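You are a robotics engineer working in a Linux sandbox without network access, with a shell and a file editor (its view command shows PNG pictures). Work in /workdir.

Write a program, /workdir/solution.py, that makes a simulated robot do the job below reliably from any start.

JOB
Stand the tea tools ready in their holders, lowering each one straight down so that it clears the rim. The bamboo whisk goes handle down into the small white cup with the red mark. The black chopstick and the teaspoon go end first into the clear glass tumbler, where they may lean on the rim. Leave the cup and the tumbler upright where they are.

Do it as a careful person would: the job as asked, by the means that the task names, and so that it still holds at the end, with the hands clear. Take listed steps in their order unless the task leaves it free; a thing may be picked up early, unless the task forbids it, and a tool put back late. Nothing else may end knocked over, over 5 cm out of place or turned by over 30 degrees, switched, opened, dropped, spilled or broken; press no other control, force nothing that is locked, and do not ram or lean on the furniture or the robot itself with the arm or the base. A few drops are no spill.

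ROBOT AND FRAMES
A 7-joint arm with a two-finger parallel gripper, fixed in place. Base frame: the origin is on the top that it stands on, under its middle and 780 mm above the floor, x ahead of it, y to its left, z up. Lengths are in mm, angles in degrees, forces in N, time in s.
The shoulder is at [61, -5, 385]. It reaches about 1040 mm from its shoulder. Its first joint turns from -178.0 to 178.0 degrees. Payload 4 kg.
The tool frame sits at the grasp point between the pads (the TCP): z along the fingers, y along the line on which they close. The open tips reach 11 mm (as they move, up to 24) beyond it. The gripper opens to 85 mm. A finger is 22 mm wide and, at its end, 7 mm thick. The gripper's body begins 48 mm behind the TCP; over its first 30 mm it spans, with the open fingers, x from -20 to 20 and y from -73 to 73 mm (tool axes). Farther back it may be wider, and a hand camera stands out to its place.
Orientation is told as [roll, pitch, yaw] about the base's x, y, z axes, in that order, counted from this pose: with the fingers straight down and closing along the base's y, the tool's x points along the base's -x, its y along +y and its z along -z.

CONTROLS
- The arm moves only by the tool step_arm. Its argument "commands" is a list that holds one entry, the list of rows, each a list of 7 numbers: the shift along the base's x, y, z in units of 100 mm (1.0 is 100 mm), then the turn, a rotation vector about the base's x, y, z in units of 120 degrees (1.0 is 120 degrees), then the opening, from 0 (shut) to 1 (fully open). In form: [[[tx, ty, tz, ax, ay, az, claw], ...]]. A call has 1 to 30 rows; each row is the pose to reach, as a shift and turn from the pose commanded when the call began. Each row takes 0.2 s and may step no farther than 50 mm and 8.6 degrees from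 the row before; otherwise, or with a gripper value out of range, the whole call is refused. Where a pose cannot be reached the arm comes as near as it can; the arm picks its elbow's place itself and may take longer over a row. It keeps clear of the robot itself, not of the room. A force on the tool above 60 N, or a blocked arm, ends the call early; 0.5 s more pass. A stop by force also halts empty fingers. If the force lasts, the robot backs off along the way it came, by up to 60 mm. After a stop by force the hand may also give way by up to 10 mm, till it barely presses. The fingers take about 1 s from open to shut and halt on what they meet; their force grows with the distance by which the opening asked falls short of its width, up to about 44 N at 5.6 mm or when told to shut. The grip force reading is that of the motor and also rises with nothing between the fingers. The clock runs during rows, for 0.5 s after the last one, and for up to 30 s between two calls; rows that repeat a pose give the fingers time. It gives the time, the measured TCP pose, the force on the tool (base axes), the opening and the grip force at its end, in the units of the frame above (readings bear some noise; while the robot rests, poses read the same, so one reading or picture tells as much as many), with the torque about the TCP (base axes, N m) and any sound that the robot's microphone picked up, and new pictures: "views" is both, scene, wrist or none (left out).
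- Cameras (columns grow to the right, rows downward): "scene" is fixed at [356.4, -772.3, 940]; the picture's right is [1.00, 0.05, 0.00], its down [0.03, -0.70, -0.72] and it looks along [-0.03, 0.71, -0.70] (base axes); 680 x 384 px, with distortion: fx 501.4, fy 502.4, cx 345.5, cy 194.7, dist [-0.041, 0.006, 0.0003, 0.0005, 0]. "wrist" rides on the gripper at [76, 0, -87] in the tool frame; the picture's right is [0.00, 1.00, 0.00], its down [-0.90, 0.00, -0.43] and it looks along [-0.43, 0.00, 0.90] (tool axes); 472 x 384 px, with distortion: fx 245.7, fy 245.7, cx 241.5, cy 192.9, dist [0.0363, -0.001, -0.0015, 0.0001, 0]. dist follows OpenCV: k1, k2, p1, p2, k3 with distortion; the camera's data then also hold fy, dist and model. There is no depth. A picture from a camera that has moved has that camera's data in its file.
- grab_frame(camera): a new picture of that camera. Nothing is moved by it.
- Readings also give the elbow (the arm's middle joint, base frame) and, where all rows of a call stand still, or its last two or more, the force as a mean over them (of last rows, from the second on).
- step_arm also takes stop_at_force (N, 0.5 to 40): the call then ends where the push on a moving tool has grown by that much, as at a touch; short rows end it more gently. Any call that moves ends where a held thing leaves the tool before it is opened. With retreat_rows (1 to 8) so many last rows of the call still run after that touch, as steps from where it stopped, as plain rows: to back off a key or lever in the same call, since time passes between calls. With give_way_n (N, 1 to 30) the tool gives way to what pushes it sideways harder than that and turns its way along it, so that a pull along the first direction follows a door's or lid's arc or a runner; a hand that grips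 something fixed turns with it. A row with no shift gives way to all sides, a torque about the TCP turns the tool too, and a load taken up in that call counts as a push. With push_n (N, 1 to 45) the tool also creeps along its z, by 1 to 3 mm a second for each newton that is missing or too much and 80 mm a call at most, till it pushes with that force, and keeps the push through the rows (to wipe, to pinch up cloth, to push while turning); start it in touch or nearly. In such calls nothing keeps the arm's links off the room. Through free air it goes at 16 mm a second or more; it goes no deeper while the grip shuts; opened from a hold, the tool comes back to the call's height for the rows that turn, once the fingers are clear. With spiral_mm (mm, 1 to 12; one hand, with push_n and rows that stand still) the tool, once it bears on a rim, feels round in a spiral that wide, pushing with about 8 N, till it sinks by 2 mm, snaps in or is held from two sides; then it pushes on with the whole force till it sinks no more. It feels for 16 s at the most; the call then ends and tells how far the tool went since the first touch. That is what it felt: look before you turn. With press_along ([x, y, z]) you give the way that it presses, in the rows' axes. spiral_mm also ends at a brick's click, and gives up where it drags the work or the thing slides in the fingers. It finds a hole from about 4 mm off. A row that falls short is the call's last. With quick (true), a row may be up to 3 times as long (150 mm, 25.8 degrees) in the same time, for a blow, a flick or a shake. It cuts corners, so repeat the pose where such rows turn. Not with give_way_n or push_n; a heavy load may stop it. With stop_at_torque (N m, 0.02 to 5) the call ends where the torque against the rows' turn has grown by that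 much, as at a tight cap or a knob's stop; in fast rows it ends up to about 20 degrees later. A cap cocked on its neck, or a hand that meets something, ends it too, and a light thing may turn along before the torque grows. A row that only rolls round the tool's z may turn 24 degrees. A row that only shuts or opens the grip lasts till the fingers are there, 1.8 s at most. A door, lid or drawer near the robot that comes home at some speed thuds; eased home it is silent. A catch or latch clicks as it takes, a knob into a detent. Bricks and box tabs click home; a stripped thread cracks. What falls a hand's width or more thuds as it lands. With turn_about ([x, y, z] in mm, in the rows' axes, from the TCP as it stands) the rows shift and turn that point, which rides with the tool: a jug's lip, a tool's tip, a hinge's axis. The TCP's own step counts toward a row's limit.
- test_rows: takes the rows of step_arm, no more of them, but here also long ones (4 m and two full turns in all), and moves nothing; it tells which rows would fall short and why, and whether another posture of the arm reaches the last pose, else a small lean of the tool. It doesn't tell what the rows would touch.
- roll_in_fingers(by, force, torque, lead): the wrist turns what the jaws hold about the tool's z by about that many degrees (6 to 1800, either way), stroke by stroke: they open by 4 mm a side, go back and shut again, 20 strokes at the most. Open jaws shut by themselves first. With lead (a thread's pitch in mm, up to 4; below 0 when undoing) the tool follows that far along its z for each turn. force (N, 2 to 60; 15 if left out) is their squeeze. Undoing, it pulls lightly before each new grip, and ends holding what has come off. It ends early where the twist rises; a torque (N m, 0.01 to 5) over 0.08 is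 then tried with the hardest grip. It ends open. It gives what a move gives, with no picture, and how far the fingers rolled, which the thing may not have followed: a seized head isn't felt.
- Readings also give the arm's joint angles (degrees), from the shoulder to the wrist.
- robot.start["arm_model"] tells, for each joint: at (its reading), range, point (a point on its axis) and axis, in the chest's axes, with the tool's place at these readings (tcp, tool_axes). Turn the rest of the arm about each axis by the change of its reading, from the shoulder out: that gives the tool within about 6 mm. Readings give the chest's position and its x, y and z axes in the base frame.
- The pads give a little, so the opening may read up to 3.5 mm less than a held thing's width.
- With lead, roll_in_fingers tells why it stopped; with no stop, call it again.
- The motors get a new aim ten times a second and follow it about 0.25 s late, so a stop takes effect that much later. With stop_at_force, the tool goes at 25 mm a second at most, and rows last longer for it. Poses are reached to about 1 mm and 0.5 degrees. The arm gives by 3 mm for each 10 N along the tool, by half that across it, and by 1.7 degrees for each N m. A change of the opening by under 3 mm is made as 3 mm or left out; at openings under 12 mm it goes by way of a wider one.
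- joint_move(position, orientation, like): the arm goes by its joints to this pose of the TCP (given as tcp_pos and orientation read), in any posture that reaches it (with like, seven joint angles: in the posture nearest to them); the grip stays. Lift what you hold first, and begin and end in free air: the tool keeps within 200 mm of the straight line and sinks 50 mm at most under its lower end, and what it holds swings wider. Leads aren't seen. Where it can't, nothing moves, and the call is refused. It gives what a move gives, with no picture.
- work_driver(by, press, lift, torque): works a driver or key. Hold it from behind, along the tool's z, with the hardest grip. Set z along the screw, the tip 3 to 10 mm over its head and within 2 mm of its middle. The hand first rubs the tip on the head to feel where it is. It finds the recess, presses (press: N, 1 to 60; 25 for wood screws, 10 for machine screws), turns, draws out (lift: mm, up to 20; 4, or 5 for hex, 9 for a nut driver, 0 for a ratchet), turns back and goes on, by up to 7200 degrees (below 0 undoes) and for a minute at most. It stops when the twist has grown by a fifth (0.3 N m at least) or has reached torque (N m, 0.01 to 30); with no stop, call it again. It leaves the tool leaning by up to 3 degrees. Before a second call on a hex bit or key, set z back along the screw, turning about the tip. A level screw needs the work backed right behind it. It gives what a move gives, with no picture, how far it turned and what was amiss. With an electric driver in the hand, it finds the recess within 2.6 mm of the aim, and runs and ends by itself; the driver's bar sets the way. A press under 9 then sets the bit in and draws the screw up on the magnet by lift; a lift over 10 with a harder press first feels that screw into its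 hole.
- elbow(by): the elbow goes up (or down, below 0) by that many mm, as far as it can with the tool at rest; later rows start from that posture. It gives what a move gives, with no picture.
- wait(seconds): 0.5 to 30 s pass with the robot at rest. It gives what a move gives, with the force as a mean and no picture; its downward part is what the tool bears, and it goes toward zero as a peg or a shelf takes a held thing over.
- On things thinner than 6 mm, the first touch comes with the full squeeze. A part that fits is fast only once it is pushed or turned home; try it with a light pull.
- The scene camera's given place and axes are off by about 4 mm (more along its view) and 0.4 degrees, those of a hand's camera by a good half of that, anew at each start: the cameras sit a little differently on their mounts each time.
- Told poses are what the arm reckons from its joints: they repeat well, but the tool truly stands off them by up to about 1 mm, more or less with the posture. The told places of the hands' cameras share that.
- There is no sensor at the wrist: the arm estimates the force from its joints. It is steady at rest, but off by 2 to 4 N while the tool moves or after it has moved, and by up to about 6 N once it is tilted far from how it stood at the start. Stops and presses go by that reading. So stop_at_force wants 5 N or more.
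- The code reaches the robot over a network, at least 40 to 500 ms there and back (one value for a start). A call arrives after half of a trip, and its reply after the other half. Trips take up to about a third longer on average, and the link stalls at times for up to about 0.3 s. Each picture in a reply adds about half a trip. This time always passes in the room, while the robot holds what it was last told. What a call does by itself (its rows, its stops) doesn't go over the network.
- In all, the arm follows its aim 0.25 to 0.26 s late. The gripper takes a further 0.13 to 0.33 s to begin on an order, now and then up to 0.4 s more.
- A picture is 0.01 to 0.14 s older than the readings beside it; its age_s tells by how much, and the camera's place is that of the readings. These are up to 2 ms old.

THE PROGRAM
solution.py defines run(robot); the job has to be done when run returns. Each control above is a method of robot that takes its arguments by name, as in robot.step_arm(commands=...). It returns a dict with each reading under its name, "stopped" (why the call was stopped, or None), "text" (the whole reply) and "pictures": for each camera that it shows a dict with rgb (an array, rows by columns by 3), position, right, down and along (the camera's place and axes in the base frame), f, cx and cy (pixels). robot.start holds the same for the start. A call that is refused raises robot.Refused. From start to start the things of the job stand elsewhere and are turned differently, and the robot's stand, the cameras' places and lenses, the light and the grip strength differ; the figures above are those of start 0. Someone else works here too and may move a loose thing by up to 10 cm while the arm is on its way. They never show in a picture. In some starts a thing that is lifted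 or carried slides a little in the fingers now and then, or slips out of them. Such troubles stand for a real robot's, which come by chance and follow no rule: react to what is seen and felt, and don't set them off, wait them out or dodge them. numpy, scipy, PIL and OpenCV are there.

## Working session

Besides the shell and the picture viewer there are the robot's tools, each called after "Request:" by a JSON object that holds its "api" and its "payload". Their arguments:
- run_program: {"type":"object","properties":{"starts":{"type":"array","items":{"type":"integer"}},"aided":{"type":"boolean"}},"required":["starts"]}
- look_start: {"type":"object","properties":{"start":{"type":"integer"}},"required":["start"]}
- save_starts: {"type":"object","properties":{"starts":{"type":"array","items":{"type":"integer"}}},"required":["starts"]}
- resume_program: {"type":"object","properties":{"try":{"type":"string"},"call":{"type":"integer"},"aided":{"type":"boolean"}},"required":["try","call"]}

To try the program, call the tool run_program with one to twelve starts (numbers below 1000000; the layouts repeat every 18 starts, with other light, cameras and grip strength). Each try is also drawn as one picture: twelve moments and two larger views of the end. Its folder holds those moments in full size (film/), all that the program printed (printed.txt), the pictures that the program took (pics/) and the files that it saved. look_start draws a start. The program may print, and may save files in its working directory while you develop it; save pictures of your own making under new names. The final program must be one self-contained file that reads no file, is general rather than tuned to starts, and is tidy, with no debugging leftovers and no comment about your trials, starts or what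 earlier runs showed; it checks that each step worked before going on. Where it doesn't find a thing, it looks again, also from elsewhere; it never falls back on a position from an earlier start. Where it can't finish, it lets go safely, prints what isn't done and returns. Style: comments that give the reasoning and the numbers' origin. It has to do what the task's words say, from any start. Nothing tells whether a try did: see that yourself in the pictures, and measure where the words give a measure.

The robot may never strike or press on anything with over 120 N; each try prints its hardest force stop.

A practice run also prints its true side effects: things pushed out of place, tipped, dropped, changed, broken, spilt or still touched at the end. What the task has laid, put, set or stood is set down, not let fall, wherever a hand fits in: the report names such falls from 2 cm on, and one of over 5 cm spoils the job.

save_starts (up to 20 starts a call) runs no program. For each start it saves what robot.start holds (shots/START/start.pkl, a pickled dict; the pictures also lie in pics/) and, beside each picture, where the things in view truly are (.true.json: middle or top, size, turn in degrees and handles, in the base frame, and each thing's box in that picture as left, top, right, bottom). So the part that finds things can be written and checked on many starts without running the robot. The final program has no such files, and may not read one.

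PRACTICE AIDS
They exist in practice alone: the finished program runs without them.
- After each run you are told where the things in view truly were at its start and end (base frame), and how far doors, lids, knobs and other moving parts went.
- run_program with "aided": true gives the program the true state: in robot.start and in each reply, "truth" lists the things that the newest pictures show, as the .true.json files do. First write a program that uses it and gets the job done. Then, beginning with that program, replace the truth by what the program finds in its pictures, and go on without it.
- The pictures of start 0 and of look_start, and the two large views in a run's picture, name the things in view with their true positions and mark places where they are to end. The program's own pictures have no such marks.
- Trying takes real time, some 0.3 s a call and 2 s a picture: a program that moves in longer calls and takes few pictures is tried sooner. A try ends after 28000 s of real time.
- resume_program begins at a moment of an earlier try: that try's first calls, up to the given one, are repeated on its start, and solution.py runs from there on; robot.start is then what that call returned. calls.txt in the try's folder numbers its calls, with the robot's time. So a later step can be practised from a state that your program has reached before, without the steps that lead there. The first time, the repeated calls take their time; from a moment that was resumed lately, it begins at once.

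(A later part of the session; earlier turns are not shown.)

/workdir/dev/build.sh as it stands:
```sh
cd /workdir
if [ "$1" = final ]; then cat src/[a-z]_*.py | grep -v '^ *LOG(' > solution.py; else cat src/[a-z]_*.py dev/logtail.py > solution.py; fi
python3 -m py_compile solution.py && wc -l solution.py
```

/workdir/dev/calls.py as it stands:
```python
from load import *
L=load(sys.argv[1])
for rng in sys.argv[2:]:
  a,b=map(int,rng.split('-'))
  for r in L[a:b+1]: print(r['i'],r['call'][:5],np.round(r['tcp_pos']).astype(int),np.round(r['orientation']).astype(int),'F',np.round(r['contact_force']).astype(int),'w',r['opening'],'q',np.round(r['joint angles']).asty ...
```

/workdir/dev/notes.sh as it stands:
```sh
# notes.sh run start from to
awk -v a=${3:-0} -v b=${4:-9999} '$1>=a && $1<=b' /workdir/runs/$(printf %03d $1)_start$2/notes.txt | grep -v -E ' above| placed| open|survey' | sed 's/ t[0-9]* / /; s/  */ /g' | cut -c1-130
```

View /workdir/dev/v.png

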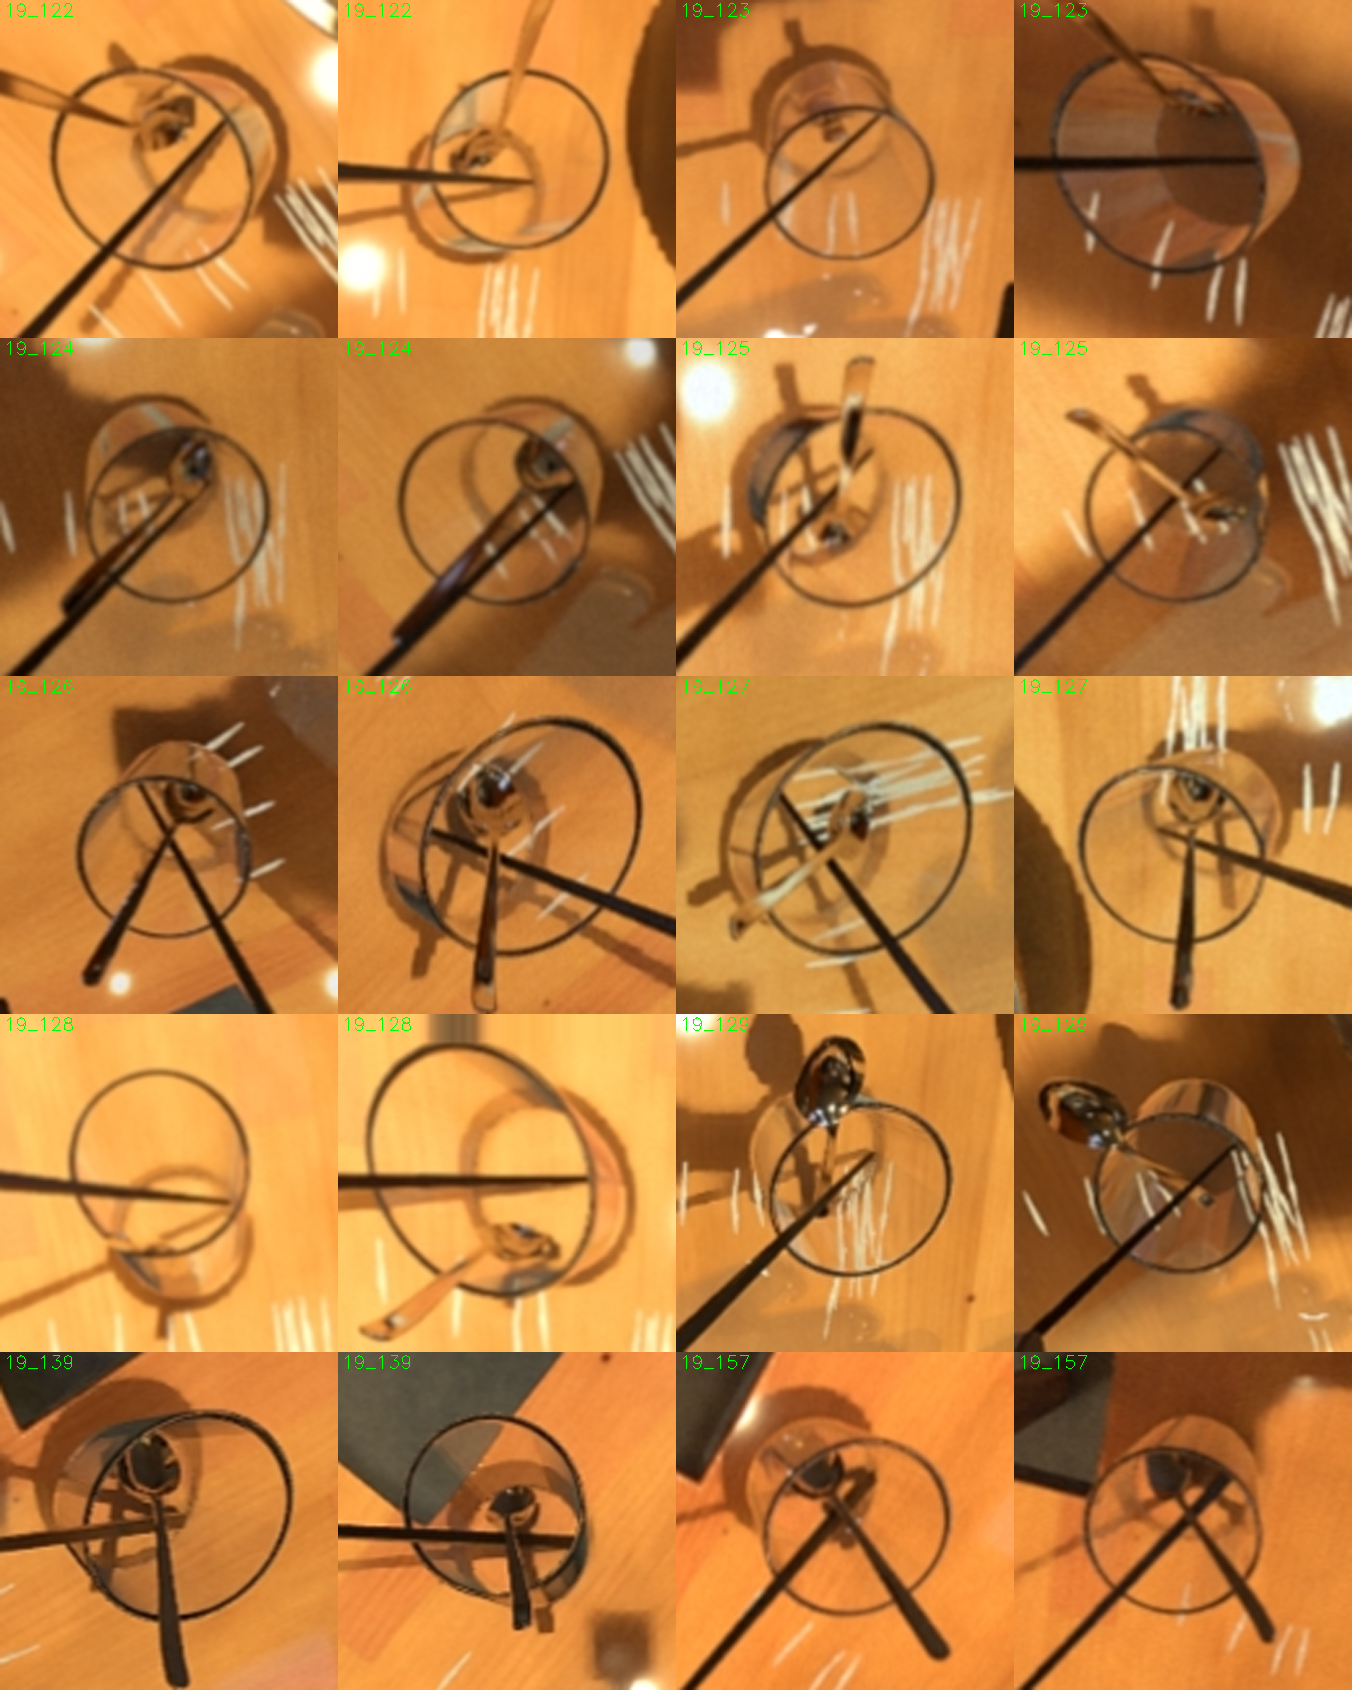

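```bash
cd /workdir && sh dev/notes.sh 19 124 215 260; python3 dev/calls.py 19_124 232-242
```

```text
222 look teaspoon 0.39 <teasp 449,-41,6 t90 h-24>
222 plan cost 13.6 flip 0 along 104 hand [-24. 10. -0.] to [ 339. -185. 119. -105. -80. -0.] final [0. 0.]
226 close 100 0.22 [-0.7 -1.7 0. ] -2.38 1.00
228 close 45 0.23 [-0.6 -1.4 0. ] -2.19 1.00
230 touch -0.35 | w 24.4 F 0.9
232 grip 7.86 | w 8.9 F 1.5
237 SETBACK the move ended early (stopped in row 8: the held thing left 
248 look tumbler 0.76 <tumbl 348,-152,46 t0 h-180>
257 look teaspoon 0.07 <teasp 324,-249,6 t90 h51>
232 step_ [414 -28  26] [  0  10 156] F [-2  2  2] w 8.9 q [ 16  54  23 133  45 -20 -72] el [391  87 630] 
233 step_ [415 -26  56] [  0  10 156] F [-1  2 -2] w 8.9 q [ 13  48  19 134  48 -13 -73] el [365  64 668] 
234 step_ [405 -41 197] [  0 -28 122] F [-2  1  0] w 8.9 q [-46  45 -39 103   8  60 -52] el [ 258 -217  687] 
235 step_ [ 349 -161  224] [  1 -77  76] F [-2  6 -2] w 8.9 q [-86  71 -37  91 -17  84 -41] el [  84 -395  528] 
236 step_ [ 343 -169  224] [ -1 -80  76] F [-2  6 -2] w 8.9 q [-88  72 -36  91 -18  85 -40] el [  69 -400  516] 
237 step_ [ 343 -169  189] [ -1 -80  76] F [-4  7 -2] w 0.0 q [-87  76 -35  89 -17  83 -38] el [  76 -407  489] 8: the held thing left the tool; the commanded pose is 
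238 step_ [ 343 -169  189] [ -1 -80  76] F [-4  6 -2] w 24.1 q [-87  76 -35  89 -17  83 -38] el [  76 -407  489] 
239 step_ [ 333 -206  323] [ -1 -80  76] F [-3  7 -2] w 24.1 q [-90  62 -38  86 -22  97 -45] el [  53 -371  583] 
240 step_ [ 333 -206  323] [ -1 -80  76] F [-3  7 -2] w 24.1 q [-90  63 -38  86 -22  97 -45] el [  53 -372  582] 
241 step_ [ 333 -206  323] [ -1 -80  76] F [-3  7 -2] w 84.7 q [-90  63 -38  86 -22  97 -45] el [  53 -372  582] 
242 elbow [ 333 -206  323] [ -1 -80  76] F [-2  6 -2] w 84.7 q [-79  57 -18  87 -32 104 -32] el [ 119 -347  616] 
```

```bash
cd /workdir && sh dev/build.sh
```

```text
1598 solution.py
```

Request:
{"api": "run_program", "payload": {"starts": [130,131,132,133,134,135,136,137,138,140,141,142]}}

```text
start 130: the program ran to its end; ended at 467 s after 371 calls; force stops 0; side effects: none; picture: runs/020_start130/film.png
truly, at the start (base frame, mm): bamboo whisk middle [382.0, -269.0, 54.0], turned 6.0 degrees; sake cup top [669.0, -316.0, 5.0], turned -93.0 degrees; teaspoon middle [320.0, -400.0, 7.0], turned 180.0 degrees; tumbler top [260.0, -286.0, 12.0], turned 174.0 degrees; chopstick middle [133.0, -211.0, 4.0], turned 78.0 degrees; steel mixing bowl middle [220.0, -597.0, 49.0], turned 180.0 degrees; plastic glove middle [-59.0, -610.0, 1.0], its own corners [[14.0, -487.0, 0.0], [-150.0, -485.0, 1.0], [-144.0, -725.0, 6.0], [58.0, -712.0, 6.0]], 100% lying open; plastic glove middle [-63.0, -605.0, 0.0], its own corners [[-36.0, -444.0, 0.0], [-185.0, -500.0, 1.0], [-138.0, -733.0, 0.0], [74.0, -700.0, 0.0]], 100% lying open; tumbler middle [260.0, -286.0, 46.0], turned 174.0 degrees; plastic glove middle [-32.0, -309.0, 2.0], its own corners [[28.0, -202.0, 0.0], [-115.0, -190.0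, 0.0], [-155.0, -326.0, 16.0], [33.0, -414.0, 10.0]], 100% lying open; plastic glove middle [-41.0, -316.0, 0.0], its own corners [[10.0, -188.0, 0.0], [-135.0, -204.0, 0.0], [-170.0, -348.0, 1.0], [4.0, -462.0, 0.0]], 100% lying open; small dish middle [426.0, -562.0, 12.0], turned 180.0 degrees; small dish middle [424.0, -471.0, 12.0], turned -110.0 degrees
truly, at the end (base frame, mm): bamboo whisk middle [670.0, -317.0, 59.0], turned 5.0 degrees; sake cup top [669.0, -316.0, 5.0], turned -92.0 degrees; teaspoon middle [289.0, -270.0, 80.0], turned -154.0 degrees; tumbler top [260.0, -286.0, 12.0], turned 174.0 degrees; chopstick middle [241.0, -249.0, 102.0], turned -59.0 degrees; plastic glove middle [-41.0, -316.0, 0.0], its own corners [[10.0, -188.0, 0.0], [-135.0, -204.0, 0.0], [-170.0, -348.0, 1.0], [4.0, -462.0, 0.0]], 100% lying open; plastic glove middle [-32.0, -309.0, 2.0], its own corners [[28.0, -202.0, 0.0], [-115.0, -190.0, 0.0], [-155.0, -326.0, 16.0], [33.0, -414.0, 10.0]], 100% lying open; plastic glove middle [-63.0, -605.0, 0.0], its own corners [[-36.0, -444.0, 0.0], [-185.0, -500.0, 1.0], [-138.0, -733.0, 0.0], [74.0, -700.0, 0.0]], 100% lying open; plastic glove middle [-59.0, -610.0, 1.0], its own corners [[14.0, -487.0, 0.0], [-150.0, -485.0, 1.0], [-144.0, -725.0, 6.0], [58.0, -712.0, 6.0]], 100% lying open; kitchen scale middle [-330.0, -315.0, 9.0], turned -177.0 degrees; tumbler middle [260.0, -286.0, 46.0], turned 174.0 degrees; kettle middle [-384.0, -600.0, 114.0], turned 180.0 degrees; steel mixing bowl middle [220.0, -597.0, 49.0], turned 180.0 degrees; kettle switch middle [-408.0, -503.0, 38.0], turned to 0.0 degrees (shut 0.0, open 14.0); kettle base middle [-352.0, -600.0, 12.0], turned 180.0 degrees
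truly, parts that move: kettle switch turns from 0 (shut) to 14 (open) degrees: 0 at the start, 0 to 0 on the way, 0 at the end; kitchen scale tare button slides from 0 (shut) to 2 (open) mm: -0 at the start, -0 to -0 on the way, -0 at the end
The chopstick needs another attempt: it is no longer where it was.
The whisk stands in the cup.
The chopstick stands in the tumbler.
The teaspoon stands in the tumbler.

start 131: the program ran to its end; ended at 505 s after 411 calls; force stops 0; side effects: none; picture: runs/020_start131/film.png
truly, at the start (base frame, mm): bamboo whisk middle [477.0, 96.0, 54.0], turned -159.0 degrees; sake cup top [721.0, 217.0, 5.0], turned -90.0 degrees; teaspoon middle [426.0, -112.0, 7.0], turned -45.0 degrees; chopstick middle [342.0, -58.0, 4.0], turned -135.0 degrees; plastic cup middle [574.0, 175.0, 146.0], turned -135.0 degrees; plastic cup middle [574.0, 175.0, 141.0], turned -135.0 degrees; plastic cup middle [574.0, 175.0, 136.0], turned -135.0 degrees; plastic cup middle [574.0, 175.0, 131.0], turned -135.0 degrees; plastic cup middle [574.0, 175.0, 126.0], turned -135.0 degrees; plastic cup middle [574.0, 175.0, 121.0], turned -135.0 degrees; plastic cup middle [574.0, 175.0, 116.0], turned -135.0 degrees; plastic cup middle [574.0, 175.0, 111.0], turned -135.0 degrees; plastic cup middle [574.0, 175.0, 106.0], turned -135.0 degrees; plastic cup middle [574.0, 175.0, 101.0], turned -135.0 degrees; plastic cup middle [574.0, 175.0, 96.0], turned -135.0 degrees; plastic cup middle [574.0, 175.0, 92.0], turned -135.0 degrees
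truly, at the end (base frame, mm): bamboo whisk middle [722.0, 218.0, 59.0], turned -169.0 degrees; sake cup top [721.0, 217.0, 5.0], turned -90.0 degrees; teaspoon middle [365.0, -146.0, 68.0], turned -123.0 degrees; tumbler top [355.0, -155.0, 12.0], turned 126.0 degrees; chopstick middle [320.0, -133.0, 102.0], turned -31.0 degrees; tumbler middle [355.0, -155.0, 46.0], turned 126.0 degrees; steel mixing bowl middle [578.0, -266.0, 49.0], turned -135.0 degrees; plastic glove middle [196.0, -241.0, 2.0], its own corners [[163.0, -123.0, 0.0], [53.0, -215.0, 0.0], [122.0, -340.0, 16.0], [316.0, -269.0, 10.0]], 100% lying open; plastic glove middle [195.0, -252.0, 0.0], its own corners [[141.0, -126.0, 0.0], [49.0, -239.0, 0.0], [126.0, -366.0, 1.0], [329.0, -324.0, 0.0]], 100% lying open; plastic glove middle [383.0, -472.0, 0.0], its own corners [[289.0, -340.0, 0.0], [223.0, -484.0, 1.0], [421.0, -616.0, 0.0], [548.0, -442.0, 0.0]], 100% lying open; plastic glove middle [390.0, -473.0, 1.0], its own corners [[354.0, -334.0, 0.0], [237.0, -448.0, 1.0], [411.0, -614.0, 6.0], [544.0, -462.0, 6.0]], 100% lying open; small dish middle [633.0, -33.0, 12.0], turned -65.0 degrees; small dish middle [698.0, -96.0, 12.0], turned -135.0 degrees
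truly, parts that move: kettle lid turns from 0 (shut) to 82 (open) degrees: -0 at the start, -0 to -0 on the way, -0 at the end; kettle switch turns from 0 (shut) to 14 (open) degrees: 0 at the start, 0 to 0 on the way, 0 at the end
The teaspoon needs another attempt: the move ended early (stopped in row 19: the held thing left the tool; the commanded pose is now the measured one).
The teaspoon needs another attempt: it is no longer where it was.
The whisk stands in the cup.
The chopstick stands in the tumbler.
The teaspoon stands in the tumbler.

start 132: the program ran to its end; ended at 502 s after 325 calls; force stops 0; side effects: none; picture: runs/020_start132/film.png
truly, at the start (base frame, mm): bamboo whisk middle [479.0, 9.0, 54.0], turned -19.0 degrees; sake cup top [765.0, 174.0, 5.0], turned -88.0 degrees; teaspoon middle [416.0, -73.0, 7.0], turned -42.0 degrees; chopstick middle [337.0, -2.0, 4.0], turned -142.0 degrees; plastic cup middle [574.0, 175.0, 146.0], turned -135.0 degrees; plastic cup middle [574.0, 175.0, 141.0], turned -135.0 degrees; plastic cup middle [574.0, 175.0, 136.0], turned -135.0 degrees; plastic cup middle [574.0, 175.0, 131.0], turned -135.0 degrees; plastic cup middle [574.0, 175.0, 126.0], turned -135.0 degrees; plastic cup middle [574.0, 175.0, 121.0], turned -135.0 degrees; plastic cup middle [574.0, 175.0, 116.0], turned -135.0 degrees; plastic cup middle [574.0, 175.0, 111.0], turned -135.0 degrees; plastic cup middle [574.0, 175.0, 106.0], turned -135.0 degrees; plastic cup middle [574.0, 175.0, 101.0], turned -135.0 degrees; plastic cup middle [574.0, 175.0, 96.0], turned -135.0 degrees; plastic cup middle [574.0, 175.0, 92.0], turned -135.0 degrees
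truly, at the end (base frame, mm): bamboo whisk middle [767.0, 174.0, 59.0], turned -114.0 degrees; sake cup top [765.0, 174.0, 5.0], turned -88.0 degrees; teaspoon middle [362.0, -143.0, 67.0], turned -113.0 degrees; tumbler top [357.0, -155.0, 12.0], turned -66.0 degrees; chopstick middle [323.0, -130.0, 103.0], turned -32.0 degrees; tumbler middle [357.0, -155.0, 46.0], turned -66.0 degrees; steel mixing bowl middle [578.0, -266.0, 49.0], turned -135.0 degrees; plastic glove middle [196.0, -241.0, 2.0], its own corners [[163.0, -123.0, 0.0], [53.0, -215.0, 0.0], [122.0, -340.0, 16.0], [316.0, -269.0, 10.0]], 100% lying open; plastic glove middle [195.0, -252.0, 0.0], its own corners [[141.0, -126.0, 0.0], [49.0, -239.0, 0.0], [126.0, -366.0, 1.0], [329.0, -324.0, 0.0]], 100% lying open; plastic glove middle [383.0, -472.0, 0.0], its own corners [[289.0, -340.0, 0.0], [223.0, -484.0, 1.0], [421.0, -616.0, 0.0], [548.0, -442.0, 0.0]], 100% lying open; plastic glove middle [390.0, -473.0, 1.0], its own corners [[354.0, -334.0, 0.0], [237.0, -448.0, 1.0], [411.0, -614.0, 6.0], [544.0, -462.0, 6.0]], 100% lying open; small dish middle [633.0, -33.0, 12.0], turned -65.0 degrees; small dish middle [698.0, -96.0, 12.0], turned -135.0 degrees
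truly, parts that move: kettle switch turns from 0 (shut) to 14 (open) degrees: 0 at the start, 0 to 0 on the way, 0 at the end; kettle lid turns from 0 (shut) to 82 (open) degrees: -0 at the start, -0 to -0 on the way, -0 at the end
The whisk stands in the cup.
The chopstick stands in the tumbler.
The teaspoon stands in the tumbler.

start 133: the program ran to its end; ended at 511 s after 328 calls; force stops 0; side effects: none; picture: runs/020_start133/film.png
truly, at the start (base frame, mm): bamboo whisk middle [526.0, 109.0, 54.0], turned -101.0 degrees; sake cup top [649.0, 310.0, 5.0], turned -45.0 degrees; teaspoon middle [544.0, -21.0, 7.0], turned -135.0 degrees; tumbler top [392.0, -126.0, 12.0], turned 73.0 degrees; chopstick middle [375.0, 7.0, 4.0], turned -135.0 degrees; tumbler middle [392.0, -126.0, 46.0], turned 73.0 degrees; steel mixing bowl middle [613.0, -231.0, 49.0], turned -135.0 degrees; plastic glove middle [419.0, -437.0, 0.0], its own corners [[324.0, -304.0, 0.0], [258.0, -449.0, 1.0], [456.0, -580.0, 0.0], [583.0, -407.0, 0.0]], 100% lying open; plastic glove middle [425.0, -438.0, 1.0], its own corners [[390.0, -299.0, 0.0], [272.0, -413.0, 1.0], [446.0, -579.0, 6.0], [580.0, -427.0, 6.0]], 100% lying open; plastic glove middle [231.0, -205.0, 2.0], its own corners [[198.0, -88.0, 0.0], [88.0, -180.0, 0.0], [157.0, -305.0, 16.0], [351.0, -233.0, 10.0]], 100% lying open; plastic glove middle [230.0, -217.0, 0.0], its own corners [[176.0, -90.0, 0.0], [84.0, -204.0, 0.0], [162.0, -331.0, 1.0], [365.0, -288.0, 0.0]], 100% lying open
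truly, at the end (base frame, mm): bamboo whisk middle [652.0, 310.0, 59.0], turned -141.0 degrees; sake cup top [649.0, 310.0, 5.0], turned -45.0 degrees; teaspoon middle [402.0, -117.0, 68.0], turned -126.0 degrees; tumbler top [392.0, -127.0, 12.0], turned 73.0 degrees; chopstick middle [359.0, -104.0, 104.0], turned -31.0 degrees; plastic glove middle [231.0, -205.0, 2.0], its own corners [[198.0, -88.0, 0.0], [88.0, -180.0, 0.0], [157.0, -305.0, 16.0], [351.0, -233.0, 10.0]], 100% lying open; plastic glove middle [230.0, -217.0, 0.0], its own corners [[176.0, -90.0, 0.0], [84.0, -204.0, 0.0], [162.0, -331.0, 1.0], [365.0, -288.0, 0.0]], 100% lying open; tumbler middle [392.0, -126.0, 46.0], turned 73.0 degrees; plastic glove middle [419.0, -437.0, 0.0], its own corners [[324.0, -304.0, 0.0], [258.0, -449.0, 1.0], [456.0, -580.0, 0.0], [583.0, -407.0, 0.0]], 100% lying open; plastic glove middle [425.0, -438.0, 1.0], its own corners [[390.0, -299.0, 0.0], [272.0, -413.0, 1.0], [446.0, -579.0, 6.0], [580.0, -427.0, 6.0]], 100% lying open; steel mixing bowl middle [613.0, -231.0, 49.0], turned -135.0 degrees; kitchen scale middle [25.0, -421.0, 9.0], turned -132.0 degrees
truly, parts that move: kettle lid turns from 0 (shut) to 82 (open) degrees: -0 at the start, -0 to -0 on the way, -0 at the end
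The whisk stands in the cup.
The chopstick stands in the tumbler.
The teaspoon stands in the tumbler.

start 134: the program ran to its end; ended at 497 s after 369 calls; force stops 0; side effects: none; picture: runs/020_start134/film.png
truly, at the start (base frame, mm): bamboo whisk middle [499.0, 101.0, 54.0], turned 94.0 degrees; sake cup top [700.0, 256.0, 5.0], turned 24.0 degrees; teaspoon middle [509.0, -56.0, 7.0], turned -135.0 degrees; tumbler top [368.0, -168.0, 12.0], turned 64.0 degrees; chopstick middle [325.0, -6.0, 4.0], turned 38.0 degrees; steel mixing bowl middle [578.0, -266.0, 49.0], turned -135.0 degrees; tumbler middle [368.0, -168.0, 46.0], turned 64.0 degrees; plastic glove middle [390.0, -473.0, 1.0], its own corners [[354.0, -334.0, 0.0], [237.0, -448.0, 1.0], [411.0, -614.0, 6.0], [544.0, -462.0, 6.0]], 100% lying open; plastic glove middle [383.0, -472.0, 0.0], its own corners [[289.0, -340.0, 0.0], [223.0, -484.0, 1.0], [421.0, -616.0, 0.0], [548.0, -442.0, 0.0]], 100% lying open; plastic glove middle [196.0, -241.0, 2.0], its own corners [[163.0, -123.0, 0.0], [53.0, -215.0, 0.0], [122.0, -340.0, 16.0], [316.0, -269.0, 10.0]], 100% lying open; plastic glove middle [195.0, -252.0, 0.0], its own corners [[141.0, -126.0, 0.0], [49.0, -239.0, 0.0], [126.0, -366.0, 1.0], [329.0, -324.0, 0.0]], 100% lying open; small dish middle [698.0, -96.0, 12.0], turned -135.0 degrees
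truly, at the end (base frame, mm): bamboo whisk middle [701.0, 260.0, 59.0], turned -111.0 degrees; sake cup top [700.0, 256.0, 5.0], turned 24.0 degrees; teaspoon middle [383.0, -138.0, 80.0], turned -124.0 degrees; tumbler top [368.0, -168.0, 12.0], turned 64.0 degrees; chopstick middle [331.0, -147.0, 105.0], turned 146.0 degrees; tumbler middle [368.0, -168.0, 46.0], turned 64.0 degrees; steel mixing bowl middle [578.0, -266.0, 49.0], turned -135.0 degrees; plastic glove middle [196.0, -241.0, 2.0], its own corners [[163.0, -123.0, 0.0], [53.0, -215.0, 0.0], [122.0, -340.0, 16.0], [316.0, -269.0, 10.0]], 100% lying open; small dish middle [633.0, -33.0, 12.0], turned -65.0 degrees; plastic glove middle [195.0, -252.0, 0.0], its own corners [[141.0, -126.0, 0.0], [49.0, -239.0, 0.0], [126.0, -366.0, 1.0], [329.0, -324.0, 0.0]], 100% lying open; small dish middle [698.0, -96.0, 12.0], turned -135.0 degrees; plastic glove middle [383.0, -472.0, 0.0], its own corners [[289.0, -340.0, 0.0], [223.0, -484.0, 1.0], [421.0, -616.0, 0.0], [548.0, -442.0, 0.0]], 100% lying open; plastic glove middle [390.0, -473.0, 1.0], its own corners [[354.0, -334.0, 0.0], [237.0, -448.0, 1.0], [411.0, -614.0, 6.0], [544.0, -462.0, 6.0]], 100% lying open; plastic cup middle [574.0, 175.0, 146.0], turned -135.0 degrees; plastic cup middle [574.0, 175.0, 141.0], turned -135.0 degrees; plastic cup middle [574.0, 175.0, 136.0], turned -135.0 degrees
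truly, parts that move: kettle lid turns from 0 (shut) to 82 (open) degrees: -0 at the start, -0 to -0 on the way, -0 at the end
The whisk needs another attempt: it is no longer where it was.
The whisk stands in the cup.
The chopstick stands in the tumbler.
The teaspoon stands in the tumbler.

start 135: the program ran to its end; ended at 402 s after 327 calls; force stops 0; side effects: none; picture: runs/020_start135/film.png
truly, at the start (base frame, mm): bamboo whisk middle [491.0, 108.0, 54.0], turned -26.0 degrees; sake cup top [740.0, 213.0, 5.0], turned -145.0 degrees; teaspoon middle [502.0, -14.0, 7.0], turned -122.0 degrees; chopstick middle [339.0, -28.0, 4.0], turned -135.0 degrees; plastic cup middle [574.0, 175.0, 146.0], turned -135.0 degrees; plastic cup middle [574.0, 175.0, 141.0], turned -135.0 degrees; plastic cup middle [574.0, 175.0, 136.0], turned -135.0 degrees; plastic cup middle [574.0, 175.0, 131.0], turned -135.0 degrees; plastic cup middle [574.0, 175.0, 126.0], turned -135.0 degrees; plastic cup middle [574.0, 175.0, 121.0], turned -135.0 degrees; plastic cup middle [574.0, 175.0, 116.0], turned -135.0 degrees; plastic cup middle [574.0, 175.0, 111.0], turned -135.0 degrees; plastic cup middle [574.0, 175.0, 106.0], turned -135.0 degrees; plastic cup middle [574.0, 175.0, 101.0], turned -135.0 degrees; plastic cup middle [574.0, 175.0, 96.0], turned -135.0 degrees; plastic cup middle [574.0, 175.0, 92.0], turned -135.0 degrees
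truly, at the end (base frame, mm): bamboo whisk middle [742.0, 214.0, 59.0], turned -11.0 degrees; sake cup top [740.0, 213.0, 5.0], turned -145.0 degrees; teaspoon middle [419.0, -111.0, 70.0], turned -113.0 degrees; tumbler top [405.0, -119.0, 12.0], turned 149.0 degrees; chopstick middle [368.0, -102.0, 103.0], turned -19.0 degrees; tumbler middle [405.0, -119.0, 46.0], turned 149.0 degrees; plastic glove middle [196.0, -241.0, 2.0], its own corners [[163.0, -123.0, 0.0], [53.0, -215.0, 0.0], [122.0, -340.0, 16.0], [316.0, -269.0, 10.0]], 100% lying open; plastic glove middle [195.0, -252.0, 0.0], its own corners [[141.0, -126.0, 0.0], [49.0, -239.0, 0.0], [126.0, -366.0, 1.0], [329.0, -324.0, 0.0]], 100% lying open; steel mixing bowl middle [578.0, -266.0, 49.0], turned -135.0 degrees; plastic glove middle [383.0, -472.0, 0.0], its own corners [[289.0, -340.0, 0.0], [223.0, -484.0, 1.0], [421.0, -616.0, 0.0], [548.0, -442.0, 0.0]], 100% lying open; plastic glove middle [390.0, -473.0, 1.0], its own corners [[354.0, -334.0, 0.0], [237.0, -448.0, 1.0], [411.0, -614.0, 6.0], [544.0, -462.0, 6.0]], 100% lying open
truly, parts that move: kettle switch turns from 0 (shut) to 14 (open) degrees: 0 at the start, 0 to 0 on the way, 0 at the end; kettle lid turns from 0 (shut) to 82 (open) degrees: -0 at the start, -0 to -0 on the way, -0 at the end
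The teaspoon needs another attempt: the move ended early (stopped in row 10: the held thing left the tool; the commanded pose is now the measured one).
The whisk stands in the cup.
The chopstick stands in the tumbler.
The teaspoon stands in the tumbler.

start 136: the program ran to its end; ended at 455 s after 340 calls; force stops 0; side effects: none; picture: runs/020_start136/film.png
truly, at the start (base frame, mm): bamboo whisk middle [502.0, 69.0, 54.0], turned 107.0 degrees; sake cup top [667.0, 243.0, 5.0], turned -68.0 degrees; teaspoon middle [529.0, -11.0, 7.0], turned 44.0 degrees; tumbler top [393.0, -103.0, 12.0], turned 134.0 degrees; chopstick middle [340.0, -9.0, 4.0], turned -131.0 degrees; plastic cup middle [574.0, 175.0, 146.0], turned -135.0 degrees; plastic cup middle [574.0, 175.0, 141.0], turned -135.0 degrees; plastic cup middle [574.0, 175.0, 136.0], turned -135.0 degrees; plastic cup middle [574.0, 175.0, 131.0], turned -135.0 degrees; plastic cup middle [574.0, 175.0, 126.0], turned -135.0 degrees; plastic cup middle [574.0, 175.0, 121.0], turned -135.0 degrees; plastic cup middle [574.0, 175.0, 116.0], turned -135.0 degrees; plastic cup middle [574.0, 175.0, 111.0], turned -135.0 degrees; plastic cup middle [574.0, 175.0, 106.0], turned -135.0 degrees; plastic cup middle [574.0, 175.0, 101.0], turned -135.0 degrees; plastic cup middle [574.0, 175.0, 96.0], turned -135.0 degrees
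truly, at the end (base frame, mm): bamboo whisk middle [667.0, 245.0, 59.0], turned 107.0 degrees; sake cup top [667.0, 243.0, 5.0], turned -68.0 degrees; teaspoon middle [401.0, -93.0, 67.0], turned -121.0 degrees; tumbler top [393.0, -103.0, 12.0], turned 134.0 degrees; chopstick middle [358.0, -82.0, 102.0], turned -29.0 degrees; tumbler middle [393.0, -103.0, 46.0], turned 134.0 degrees; steel mixing bowl middle [578.0, -266.0, 49.0], turned -135.0 degrees; small dish middle [633.0, -33.0, 12.0], turned -65.0 degrees; plastic cup middle [574.0, 175.0, 146.0], turned -135.0 degrees; plastic cup middle [574.0, 175.0, 141.0], turned -135.0 degrees; plastic cup middle [574.0, 175.0, 136.0], turned -135.0 degrees; plastic cup middle [574.0, 175.0, 131.0], turned -135.0 degrees; plastic cup middle [574.0, 175.0, 126.0], turned -135.0 degrees; plastic cup middle [574.0, 175.0, 121.0], turned -135.0 degrees; plastic cup middle [574.0, 175.0, 116.0], turned -135.0 degrees; plastic cup middle [574.0, 175.0, 111.0], turned -135.0 degrees
truly, parts that move: kettle switch turns from 0 (shut) to 14 (open) degrees: 0 at the start, 0 to 0 on the way, 0 at the end; kettle lid turns from 0 (shut) to 82 (open) degrees: -0 at the start, -0 to -0 on the way, -0 at the end
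The whisk stands in the cup.
The chopstick stands in the tumbler.
The teaspoon stands in the tumbler.

start 137: the program ran to its end; ended at 512 s after 332 calls; force stops 0; side effects: none; picture: runs/020_start137/film.png
truly, at the start (base frame, mm): bamboo whisk middle [454.0, 99.0, 54.0], turned 107.0 degrees; sake cup top [734.0, 195.0, 5.0], turned 3.0 degrees; teaspoon middle [477.0, -41.0, 7.0], turned -117.0 degrees; chopstick middle [310.0, -20.0, 4.0], turned 55.0 degrees; plastic cup middle [574.0, 175.0, 146.0], turned -135.0 degrees; plastic cup middle [574.0, 175.0, 141.0], turned -135.0 degrees; plastic cup middle [574.0, 175.0, 136.0], turned -135.0 degrees; plastic cup middle [574.0, 175.0, 131.0], turned -135.0 degrees; plastic cup middle [574.0, 175.0, 126.0], turned -135.0 degrees; plastic cup middle [574.0, 175.0, 121.0], turned -135.0 degrees; plastic cup middle [574.0, 175.0, 116.0], turned -135.0 degrees; plastic cup middle [574.0, 175.0, 111.0], turned -135.0 degrees; plastic cup middle [574.0, 175.0, 106.0], turned -135.0 degrees; plastic cup middle [574.0, 175.0, 101.0], turned -135.0 degrees; plastic cup middle [574.0, 175.0, 96.0], turned -135.0 degrees; plastic cup middle [574.0, 175.0, 92.0], turned -135.0 degrees
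truly, at the end (base frame, mm): bamboo whisk middle [737.0, 196.0, 59.0], turned 67.0 degrees; sake cup top [734.0, 195.0, 5.0], turned 3.0 degrees; teaspoon middle [385.0, -125.0, 80.0], turned -106.0 degrees; tumbler top [369.0, -154.0, 12.0], turned 140.0 degrees; chopstick middle [405.0, -176.0, 104.0], turned -30.0 degrees; tumbler middle [369.0, -154.0, 46.0], turned 140.0 degrees; plastic glove middle [196.0, -241.0, 2.0], its own corners [[163.0, -123.0, 0.0], [53.0, -215.0, 0.0], [122.0, -340.0, 16.0], [316.0, -269.0, 10.0]], 100% lying open; plastic glove middle [195.0, -252.0, 0.0], its own corners [[141.0, -126.0, 0.0], [49.0, -239.0, 0.0], [126.0, -366.0, 1.0], [329.0, -324.0, 0.0]], 100% lying open; plastic glove middle [383.0, -472.0, 0.0], its own corners [[289.0, -340.0, 0.0], [223.0, -484.0, 1.0], [421.0, -616.0, 0.0], [548.0, -442.0, 0.0]], 100% lying open; steel mixing bowl middle [578.0, -266.0, 49.0], turned -135.0 degrees; plastic glove middle [390.0, -473.0, 1.0], its own corners [[354.0, -334.0, 0.0], [237.0, -448.0, 1.0], [411.0, -614.0, 6.0], [544.0, -462.0, 6.0]], 100% lying open
truly, parts that move: kettle lid turns from 0 (shut) to 82 (open) degrees: -0 at the start, -0 to -0 on the way, -0 at the end; kettle switch turns from 0 (shut) to 14 (open) degrees: 0 at the start, 0 to 0 on the way, 0 at the end
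The whisk stands in the cup.
The chopstick stands in the tumbler.
The teaspoon stands in the tumbler.

start 138: the program ran to its end; ended at 483 s after 373 calls; force stops 0; side effects: none; picture: runs/020_start138/film.png
truly, at the start (base frame, mm): bamboo whisk middle [518.0, 35.0, 54.0], turned 128.0 degrees; sake cup top [670.0, 247.0, 5.0], turned 121.0 degrees; teaspoon middle [473.0, -108.0, 7.0], turned -122.0 degrees; chopstick middle [320.0, 5.0, 4.0], turned -132.0 degrees; small dish middle [633.0, -33.0, 12.0], turned -65.0 degrees; tea bowl middle [685.0, 69.0, 30.0], turned -135.0 degrees; plastic cup middle [574.0, 175.0, 146.0], turned -135.0 degrees; small dish middle [698.0, -96.0, 12.0], turned -135.0 degrees; plastic cup middle [574.0, 175.0, 141.0], turned -135.0 degrees; plastic cup middle [574.0, 175.0, 136.0], turned -135.0 degrees; plastic cup middle [574.0, 175.0, 131.0], turned -135.0 degrees; plastic cup middle [574.0, 175.0, 126.0], turned -135.0 degrees; plastic cup middle [574.0, 175.0, 121.0], turned -135.0 degrees; plastic cup middle [574.0, 175.0, 116.0], turned -135.0 degrees; plastic cup middle [574.0, 175.0, 111.0], turned -135.0 degrees; plastic cup middle [574.0, 175.0, 106.0], turned -135.0 degrees
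truly, at the end (base frame, mm): bamboo whisk middle [669.0, 246.0, 59.0], turned 154.0 degrees; sake cup top [670.0, 247.0, 5.0], turned 121.0 degrees; teaspoon middle [402.0, -21.0, 68.0], turned -104.0 degrees; tumbler top [407.0, -36.0, 12.0], turned -177.0 degrees; chopstick middle [366.0, -43.0, 103.0], turned 2.0 degrees; tumbler middle [407.0, -36.0, 46.0], turned -177.0 degrees; plastic cup middle [574.0, 175.0, 146.0], turned -135.0 degrees; plastic cup middle [574.0, 175.0, 141.0], turned -135.0 degrees; plastic cup middle [574.0, 175.0, 136.0], turned -135.0 degrees; plastic cup middle [574.0, 175.0, 131.0], turned -135.0 degrees; plastic cup middle [574.0, 175.0, 126.0], turned -135.0 degrees; small dish middle [633.0, -33.0, 12.0], turned -65.0 degrees; plastic cup middle [574.0, 175.0, 121.0], turned -135.0 degrees; plastic cup middle [574.0, 175.0, 116.0], turned -135.0 degrees; plastic cup middle [574.0, 175.0, 111.0], turned -135.0 degrees; steel mixing bowl middle [578.0, -266.0, 49.0], turned -135.0 degrees
truly, parts that move: kettle switch turns from 0 (shut) to 14 (open) degrees: 0 at the start, 0 to 0 on the way, 0 at the end; kettle lid turns from 0 (shut) to 82 (open) degrees: -0 at the start, -0 to -0 on the way, -0 at the end
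The whisk needs another attempt: it is no longer where it was.
The whisk stands in the cup.
The chopstick stands in the tumbler.
The teaspoon stands in the tumbler.

start 140: the program ran to its end; ended at 415 s after 334 calls; force stops 0; side effects: none; picture: runs/020_start140/film.png
truly, at the start (base frame, mm): bamboo whisk middle [499.0, 81.0, 54.0], turned -126.0 degrees; sake cup top [672.0, 269.0, 5.0], turned 163.0 degrees; teaspoon middle [474.0, -23.0, 7.0], turned -66.0 degrees; chopstick middle [339.0, -28.0, 4.0], turned -135.0 degrees; plastic cup middle [574.0, 175.0, 146.0], turned -135.0 degrees; plastic cup middle [574.0, 175.0, 141.0], turned -135.0 degrees; plastic cup middle [574.0, 175.0, 136.0], turned -135.0 degrees; plastic cup middle [574.0, 175.0, 131.0], turned -135.0 degrees; plastic cup middle [574.0, 175.0, 126.0], turned -135.0 degrees; plastic cup middle [574.0, 175.0, 121.0], turned -135.0 degrees; plastic cup middle [574.0, 175.0, 116.0], turned -135.0 degrees; plastic cup middle [574.0, 175.0, 111.0], turned -135.0 degrees; plastic cup middle [574.0, 175.0, 106.0], turned -135.0 degrees; plastic cup middle [574.0, 175.0, 101.0], turned -135.0 degrees; plastic cup middle [574.0, 175.0, 96.0], turned -135.0 degrees; plastic cup middle [574.0, 175.0, 92.0], turned -135.0 degrees
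truly, at the end (base frame, mm): bamboo whisk middle [671.0, 264.0, 59.0], turned -125.0 degrees; sake cup top [672.0, 269.0, 5.0], turned 163.0 degrees; teaspoon middle [408.0, -126.0, 79.0], turned -127.0 degrees; tumbler top [390.0, -153.0, 12.0], turned -132.0 degrees; chopstick middle [351.0, -141.0, 102.0], turned -22.0 degrees; steel mixing bowl middle [578.0, -266.0, 49.0], turned -135.0 degrees; tumbler middle [390.0, -153.0, 46.0], turned -132.0 degrees; plastic glove middle [383.0, -472.0, 0.0], its own corners [[289.0, -340.0, 0.0], [223.0, -484.0, 1.0], [421.0, -616.0, 0.0], [548.0, -442.0, 0.0]], 100% lying open; plastic glove middle [390.0, -473.0, 1.0], its own corners [[354.0, -334.0, 0.0], [237.0, -448.0, 1.0], [411.0, -614.0, 6.0], [544.0, -462.0, 6.0]], 100% lying open; plastic glove middle [196.0, -241.0, 2.0], its own corners [[163.0, -123.0, 0.0], [53.0, -215.0, 0.0], [122.0, -340.0, 16.0], [316.0, -269.0, 10.0]], 100% lying open; plastic glove middle [195.0, -252.0, 0.0], its own corners [[141.0, -126.0, 0.0], [49.0, -239.0, 0.0], [126.0, -366.0, 1.0], [329.0, -324.0, 0.0]], 100% lying open; small dish middle [633.0, -33.0, 12.0], turned -65.0 degrees; small dish middle [698.0, -96.0, 12.0], turned -135.0 degrees
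truly, parts that move: kettle switch turns from 0 (shut) to 14 (open) degrees: 0 at the start, 0 to 0 on the way, 0 at the end; kettle lid turns from 0 (shut) to 82 (open) degrees: -0 at the start, -0 to -0 on the way, -0 at the end
The whisk stands in the cup.
The chopstick stands in the tumbler.
The teaspoon stands in the tumbler.

start 141: the program ran to its end; ended at 410 s after 338 calls; force stops 0; side effects: none; picture: runs/020_start141/film.png
truly, at the start (base frame, mm): bamboo whisk middle [441.0, -27.0, 54.0], turned 1.0 degrees; sake cup top [692.0, 253.0, 5.0], turned -119.0 degrees; teaspoon middle [509.0, -56.0, 7.0], turned -135.0 degrees; tumbler top [362.0, -105.0, 12.0], turned -107.0 degrees; chopstick middle [339.0, -28.0, 4.0], turned -135.0 degrees; plastic cup middle [574.0, 175.0, 146.0], turned -135.0 degrees; plastic cup middle [574.0, 175.0, 141.0], turned -135.0 degrees; plastic cup middle [574.0, 175.0, 136.0], turned -135.0 degrees; plastic cup middle [574.0, 175.0, 131.0], turned -135.0 degrees; plastic cup middle [574.0, 175.0, 126.0], turned -135.0 degrees; plastic cup middle [574.0, 175.0, 121.0], turned -135.0 degrees; plastic cup middle [574.0, 175.0, 116.0], turned -135.0 degrees; plastic cup middle [574.0, 175.0, 111.0], turned -135.0 degrees; plastic cup middle [574.0, 175.0, 106.0], turned -135.0 degrees; plastic cup middle [574.0, 175.0, 101.0], turned -135.0 degrees; plastic cup middle [574.0, 175.0, 96.0], turned -135.0 degrees
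truly, at the end (base frame, mm): bamboo whisk middle [692.0, 253.0, 59.0], turned 6.0 degrees; sake cup top [692.0, 253.0, 5.0], turned -119.0 degrees; teaspoon middle [361.0, -89.0, 68.0], turned -114.0 degrees; tumbler top [362.0, -105.0, 12.0], turned -107.0 degrees; chopstick middle [321.0, -97.0, 103.0], turned -20.0 degrees; tumbler middle [362.0, -105.0, 46.0], turned -107.0 degrees; steel mixing bowl middle [578.0, -266.0, 49.0], turned -135.0 degrees; plastic glove middle [196.0, -241.0, 2.0], its own corners [[163.0, -123.0, 0.0], [53.0, -215.0, 0.0], [122.0, -340.0, 16.0], [316.0, -269.0, 10.0]], 100% lying open; plastic glove middle [195.0, -252.0, 0.0], its own corners [[141.0, -126.0, 0.0], [49.0, -239.0, 0.0], [126.0, -366.0, 1.0], [329.0, -324.0, 0.0]], 100% lying open; plastic glove middle [383.0, -472.0, 0.0], its own corners [[289.0, -340.0, 0.0], [223.0, -484.0, 1.0], [421.0, -616.0, 0.0], [548.0, -442.0, 0.0]], 100% lying open; plastic glove middle [390.0, -473.0, 1.0], its own corners [[354.0, -334.0, 0.0], [237.0, -448.0, 1.0], [411.0, -614.0, 6.0], [544.0, -462.0, 6.0]], 100% lying open; small dish middle [633.0, -33.0, 12.0], turned -65.0 degrees; small dish middle [698.0, -96.0, 12.0], turned -135.0 degrees; plastic cup middle [574.0, 175.0, 146.0], turned -135.0 degrees; plastic cup middle [574.0, 175.0, 141.0], turned -135.0 degrees; plastic cup middle [574.0, 175.0, 136.0], turned -135.0 degrees
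truly, parts that move: kettle switch turns from 0 (shut) to 14 (open) degrees: 0 at the start, 0 to 0 on the way, 0 at the end; kettle lid turns from 0 (shut) to 82 (open) degrees: -0 at the start, -0 to -0 on the way, -0 at the end
The whisk stands in the cup.
The chopstick stands in the tumbler.
The teaspoon stands in the tumbler.

start 142: the program ran to its end; ended at 624 s after 426 calls; force stops 0; side effects: none; picture: runs/020_start142/film.png
truly, at the start (base frame, mm): bamboo whisk middle [503.0, 99.0, 54.0], turned 3.0 degrees; sake cup top [640.0, 301.0, 5.0], turned -44.0 degrees; teaspoon middle [451.0, -42.0, 7.0], turned -24.0 degrees; chopstick middle [339.0, -28.0, 4.0], turned -135.0 degrees; plastic cup middle [574.0, 175.0, 146.0], turned -135.0 degrees; plastic cup middle [574.0, 175.0, 141.0], turned -135.0 degrees; plastic cup middle [574.0, 175.0, 136.0], turned -135.0 degrees; plastic cup middle [574.0, 175.0, 131.0], turned -135.0 degrees; plastic cup middle [574.0, 175.0, 126.0], turned -135.0 degrees; plastic cup middle [574.0, 175.0, 121.0], turned -135.0 degrees; plastic cup middle [574.0, 175.0, 116.0], turned -135.0 degrees; plastic cup middle [574.0, 175.0, 111.0], turned -135.0 degrees; plastic cup middle [574.0, 175.0, 106.0], turned -135.0 degrees; plastic cup middle [574.0, 175.0, 101.0], turned -135.0 degrees; plastic cup middle [574.0, 175.0, 96.0], turned -135.0 degrees; plastic cup middle [574.0, 175.0, 92.0], turned -135.0 degrees
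truly, at the end (base frame, mm): bamboo whisk middle [640.0, 300.0, 59.0], turned 27.0 degrees; sake cup top [640.0, 301.0, 5.0], turned -44.0 degrees; teaspoon middle [357.0, -140.0, 68.0], turned -116.0 degrees; tumbler top [350.0, -151.0, 12.0], turned 60.0 degrees; chopstick middle [315.0, -129.0, 102.0], turned -30.0 degrees; plastic glove middle [196.0, -241.0, 2.0], its own corners [[163.0, -123.0, 0.0], [53.0, -215.0, 0.0], [121.0, -340.0, 16.0], [316.0, -269.0, 10.0]], 100% lying open; plastic glove middle [195.0, -252.0, 0.0], its own corners [[141.0, -126.0, 0.0], [49.0, -239.0, 0.0], [126.0, -366.0, 1.0], [329.0, -324.0, 0.0]], 100% lying open; tumbler middle [350.0, -151.0, 46.0], turned 60.0 degrees; plastic glove middle [383.0, -472.0, 0.0], its own corners [[289.0, -340.0, 0.0], [223.0, -484.0, 1.0], [420.0, -616.0, 0.0], [547.0, -442.0, 0.0]], 100% lying open; plastic glove middle [390.0, -473.0, 1.0], its own corners [[354.0, -334.0, 0.0], [237.0, -449.0, 1.0], [411.0, -615.0, 6.0], [544.0, -462.0, 6.0]], 100% lying open; kitchen scale middle [-11.0, -456.0, 9.0], turned -132.0 degrees; steel mixing bowl middle [578.0, -266.0, 49.0], turned -135.0 degrees
truly, parts that move: kettle switch turns from 0 (shut) to 14 (open) degrees: 0 at the start, 0 to 0 on the way, 0 at the end; kettle lid turns from 0 (shut) to 82 (open) degrees: -0 at the start, -0 to -0 on the way, -0 at the end
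The whisk needs another attempt: it is no longer where it was.
The teaspoon needs another attempt: the move ended early (stopped in row 6: the held thing left the tool; the commanded pose is now the measured one).
The whisk stands in the cup.
The chopstick stands in the tumbler.
The teaspoon stands in the tumbler.
```

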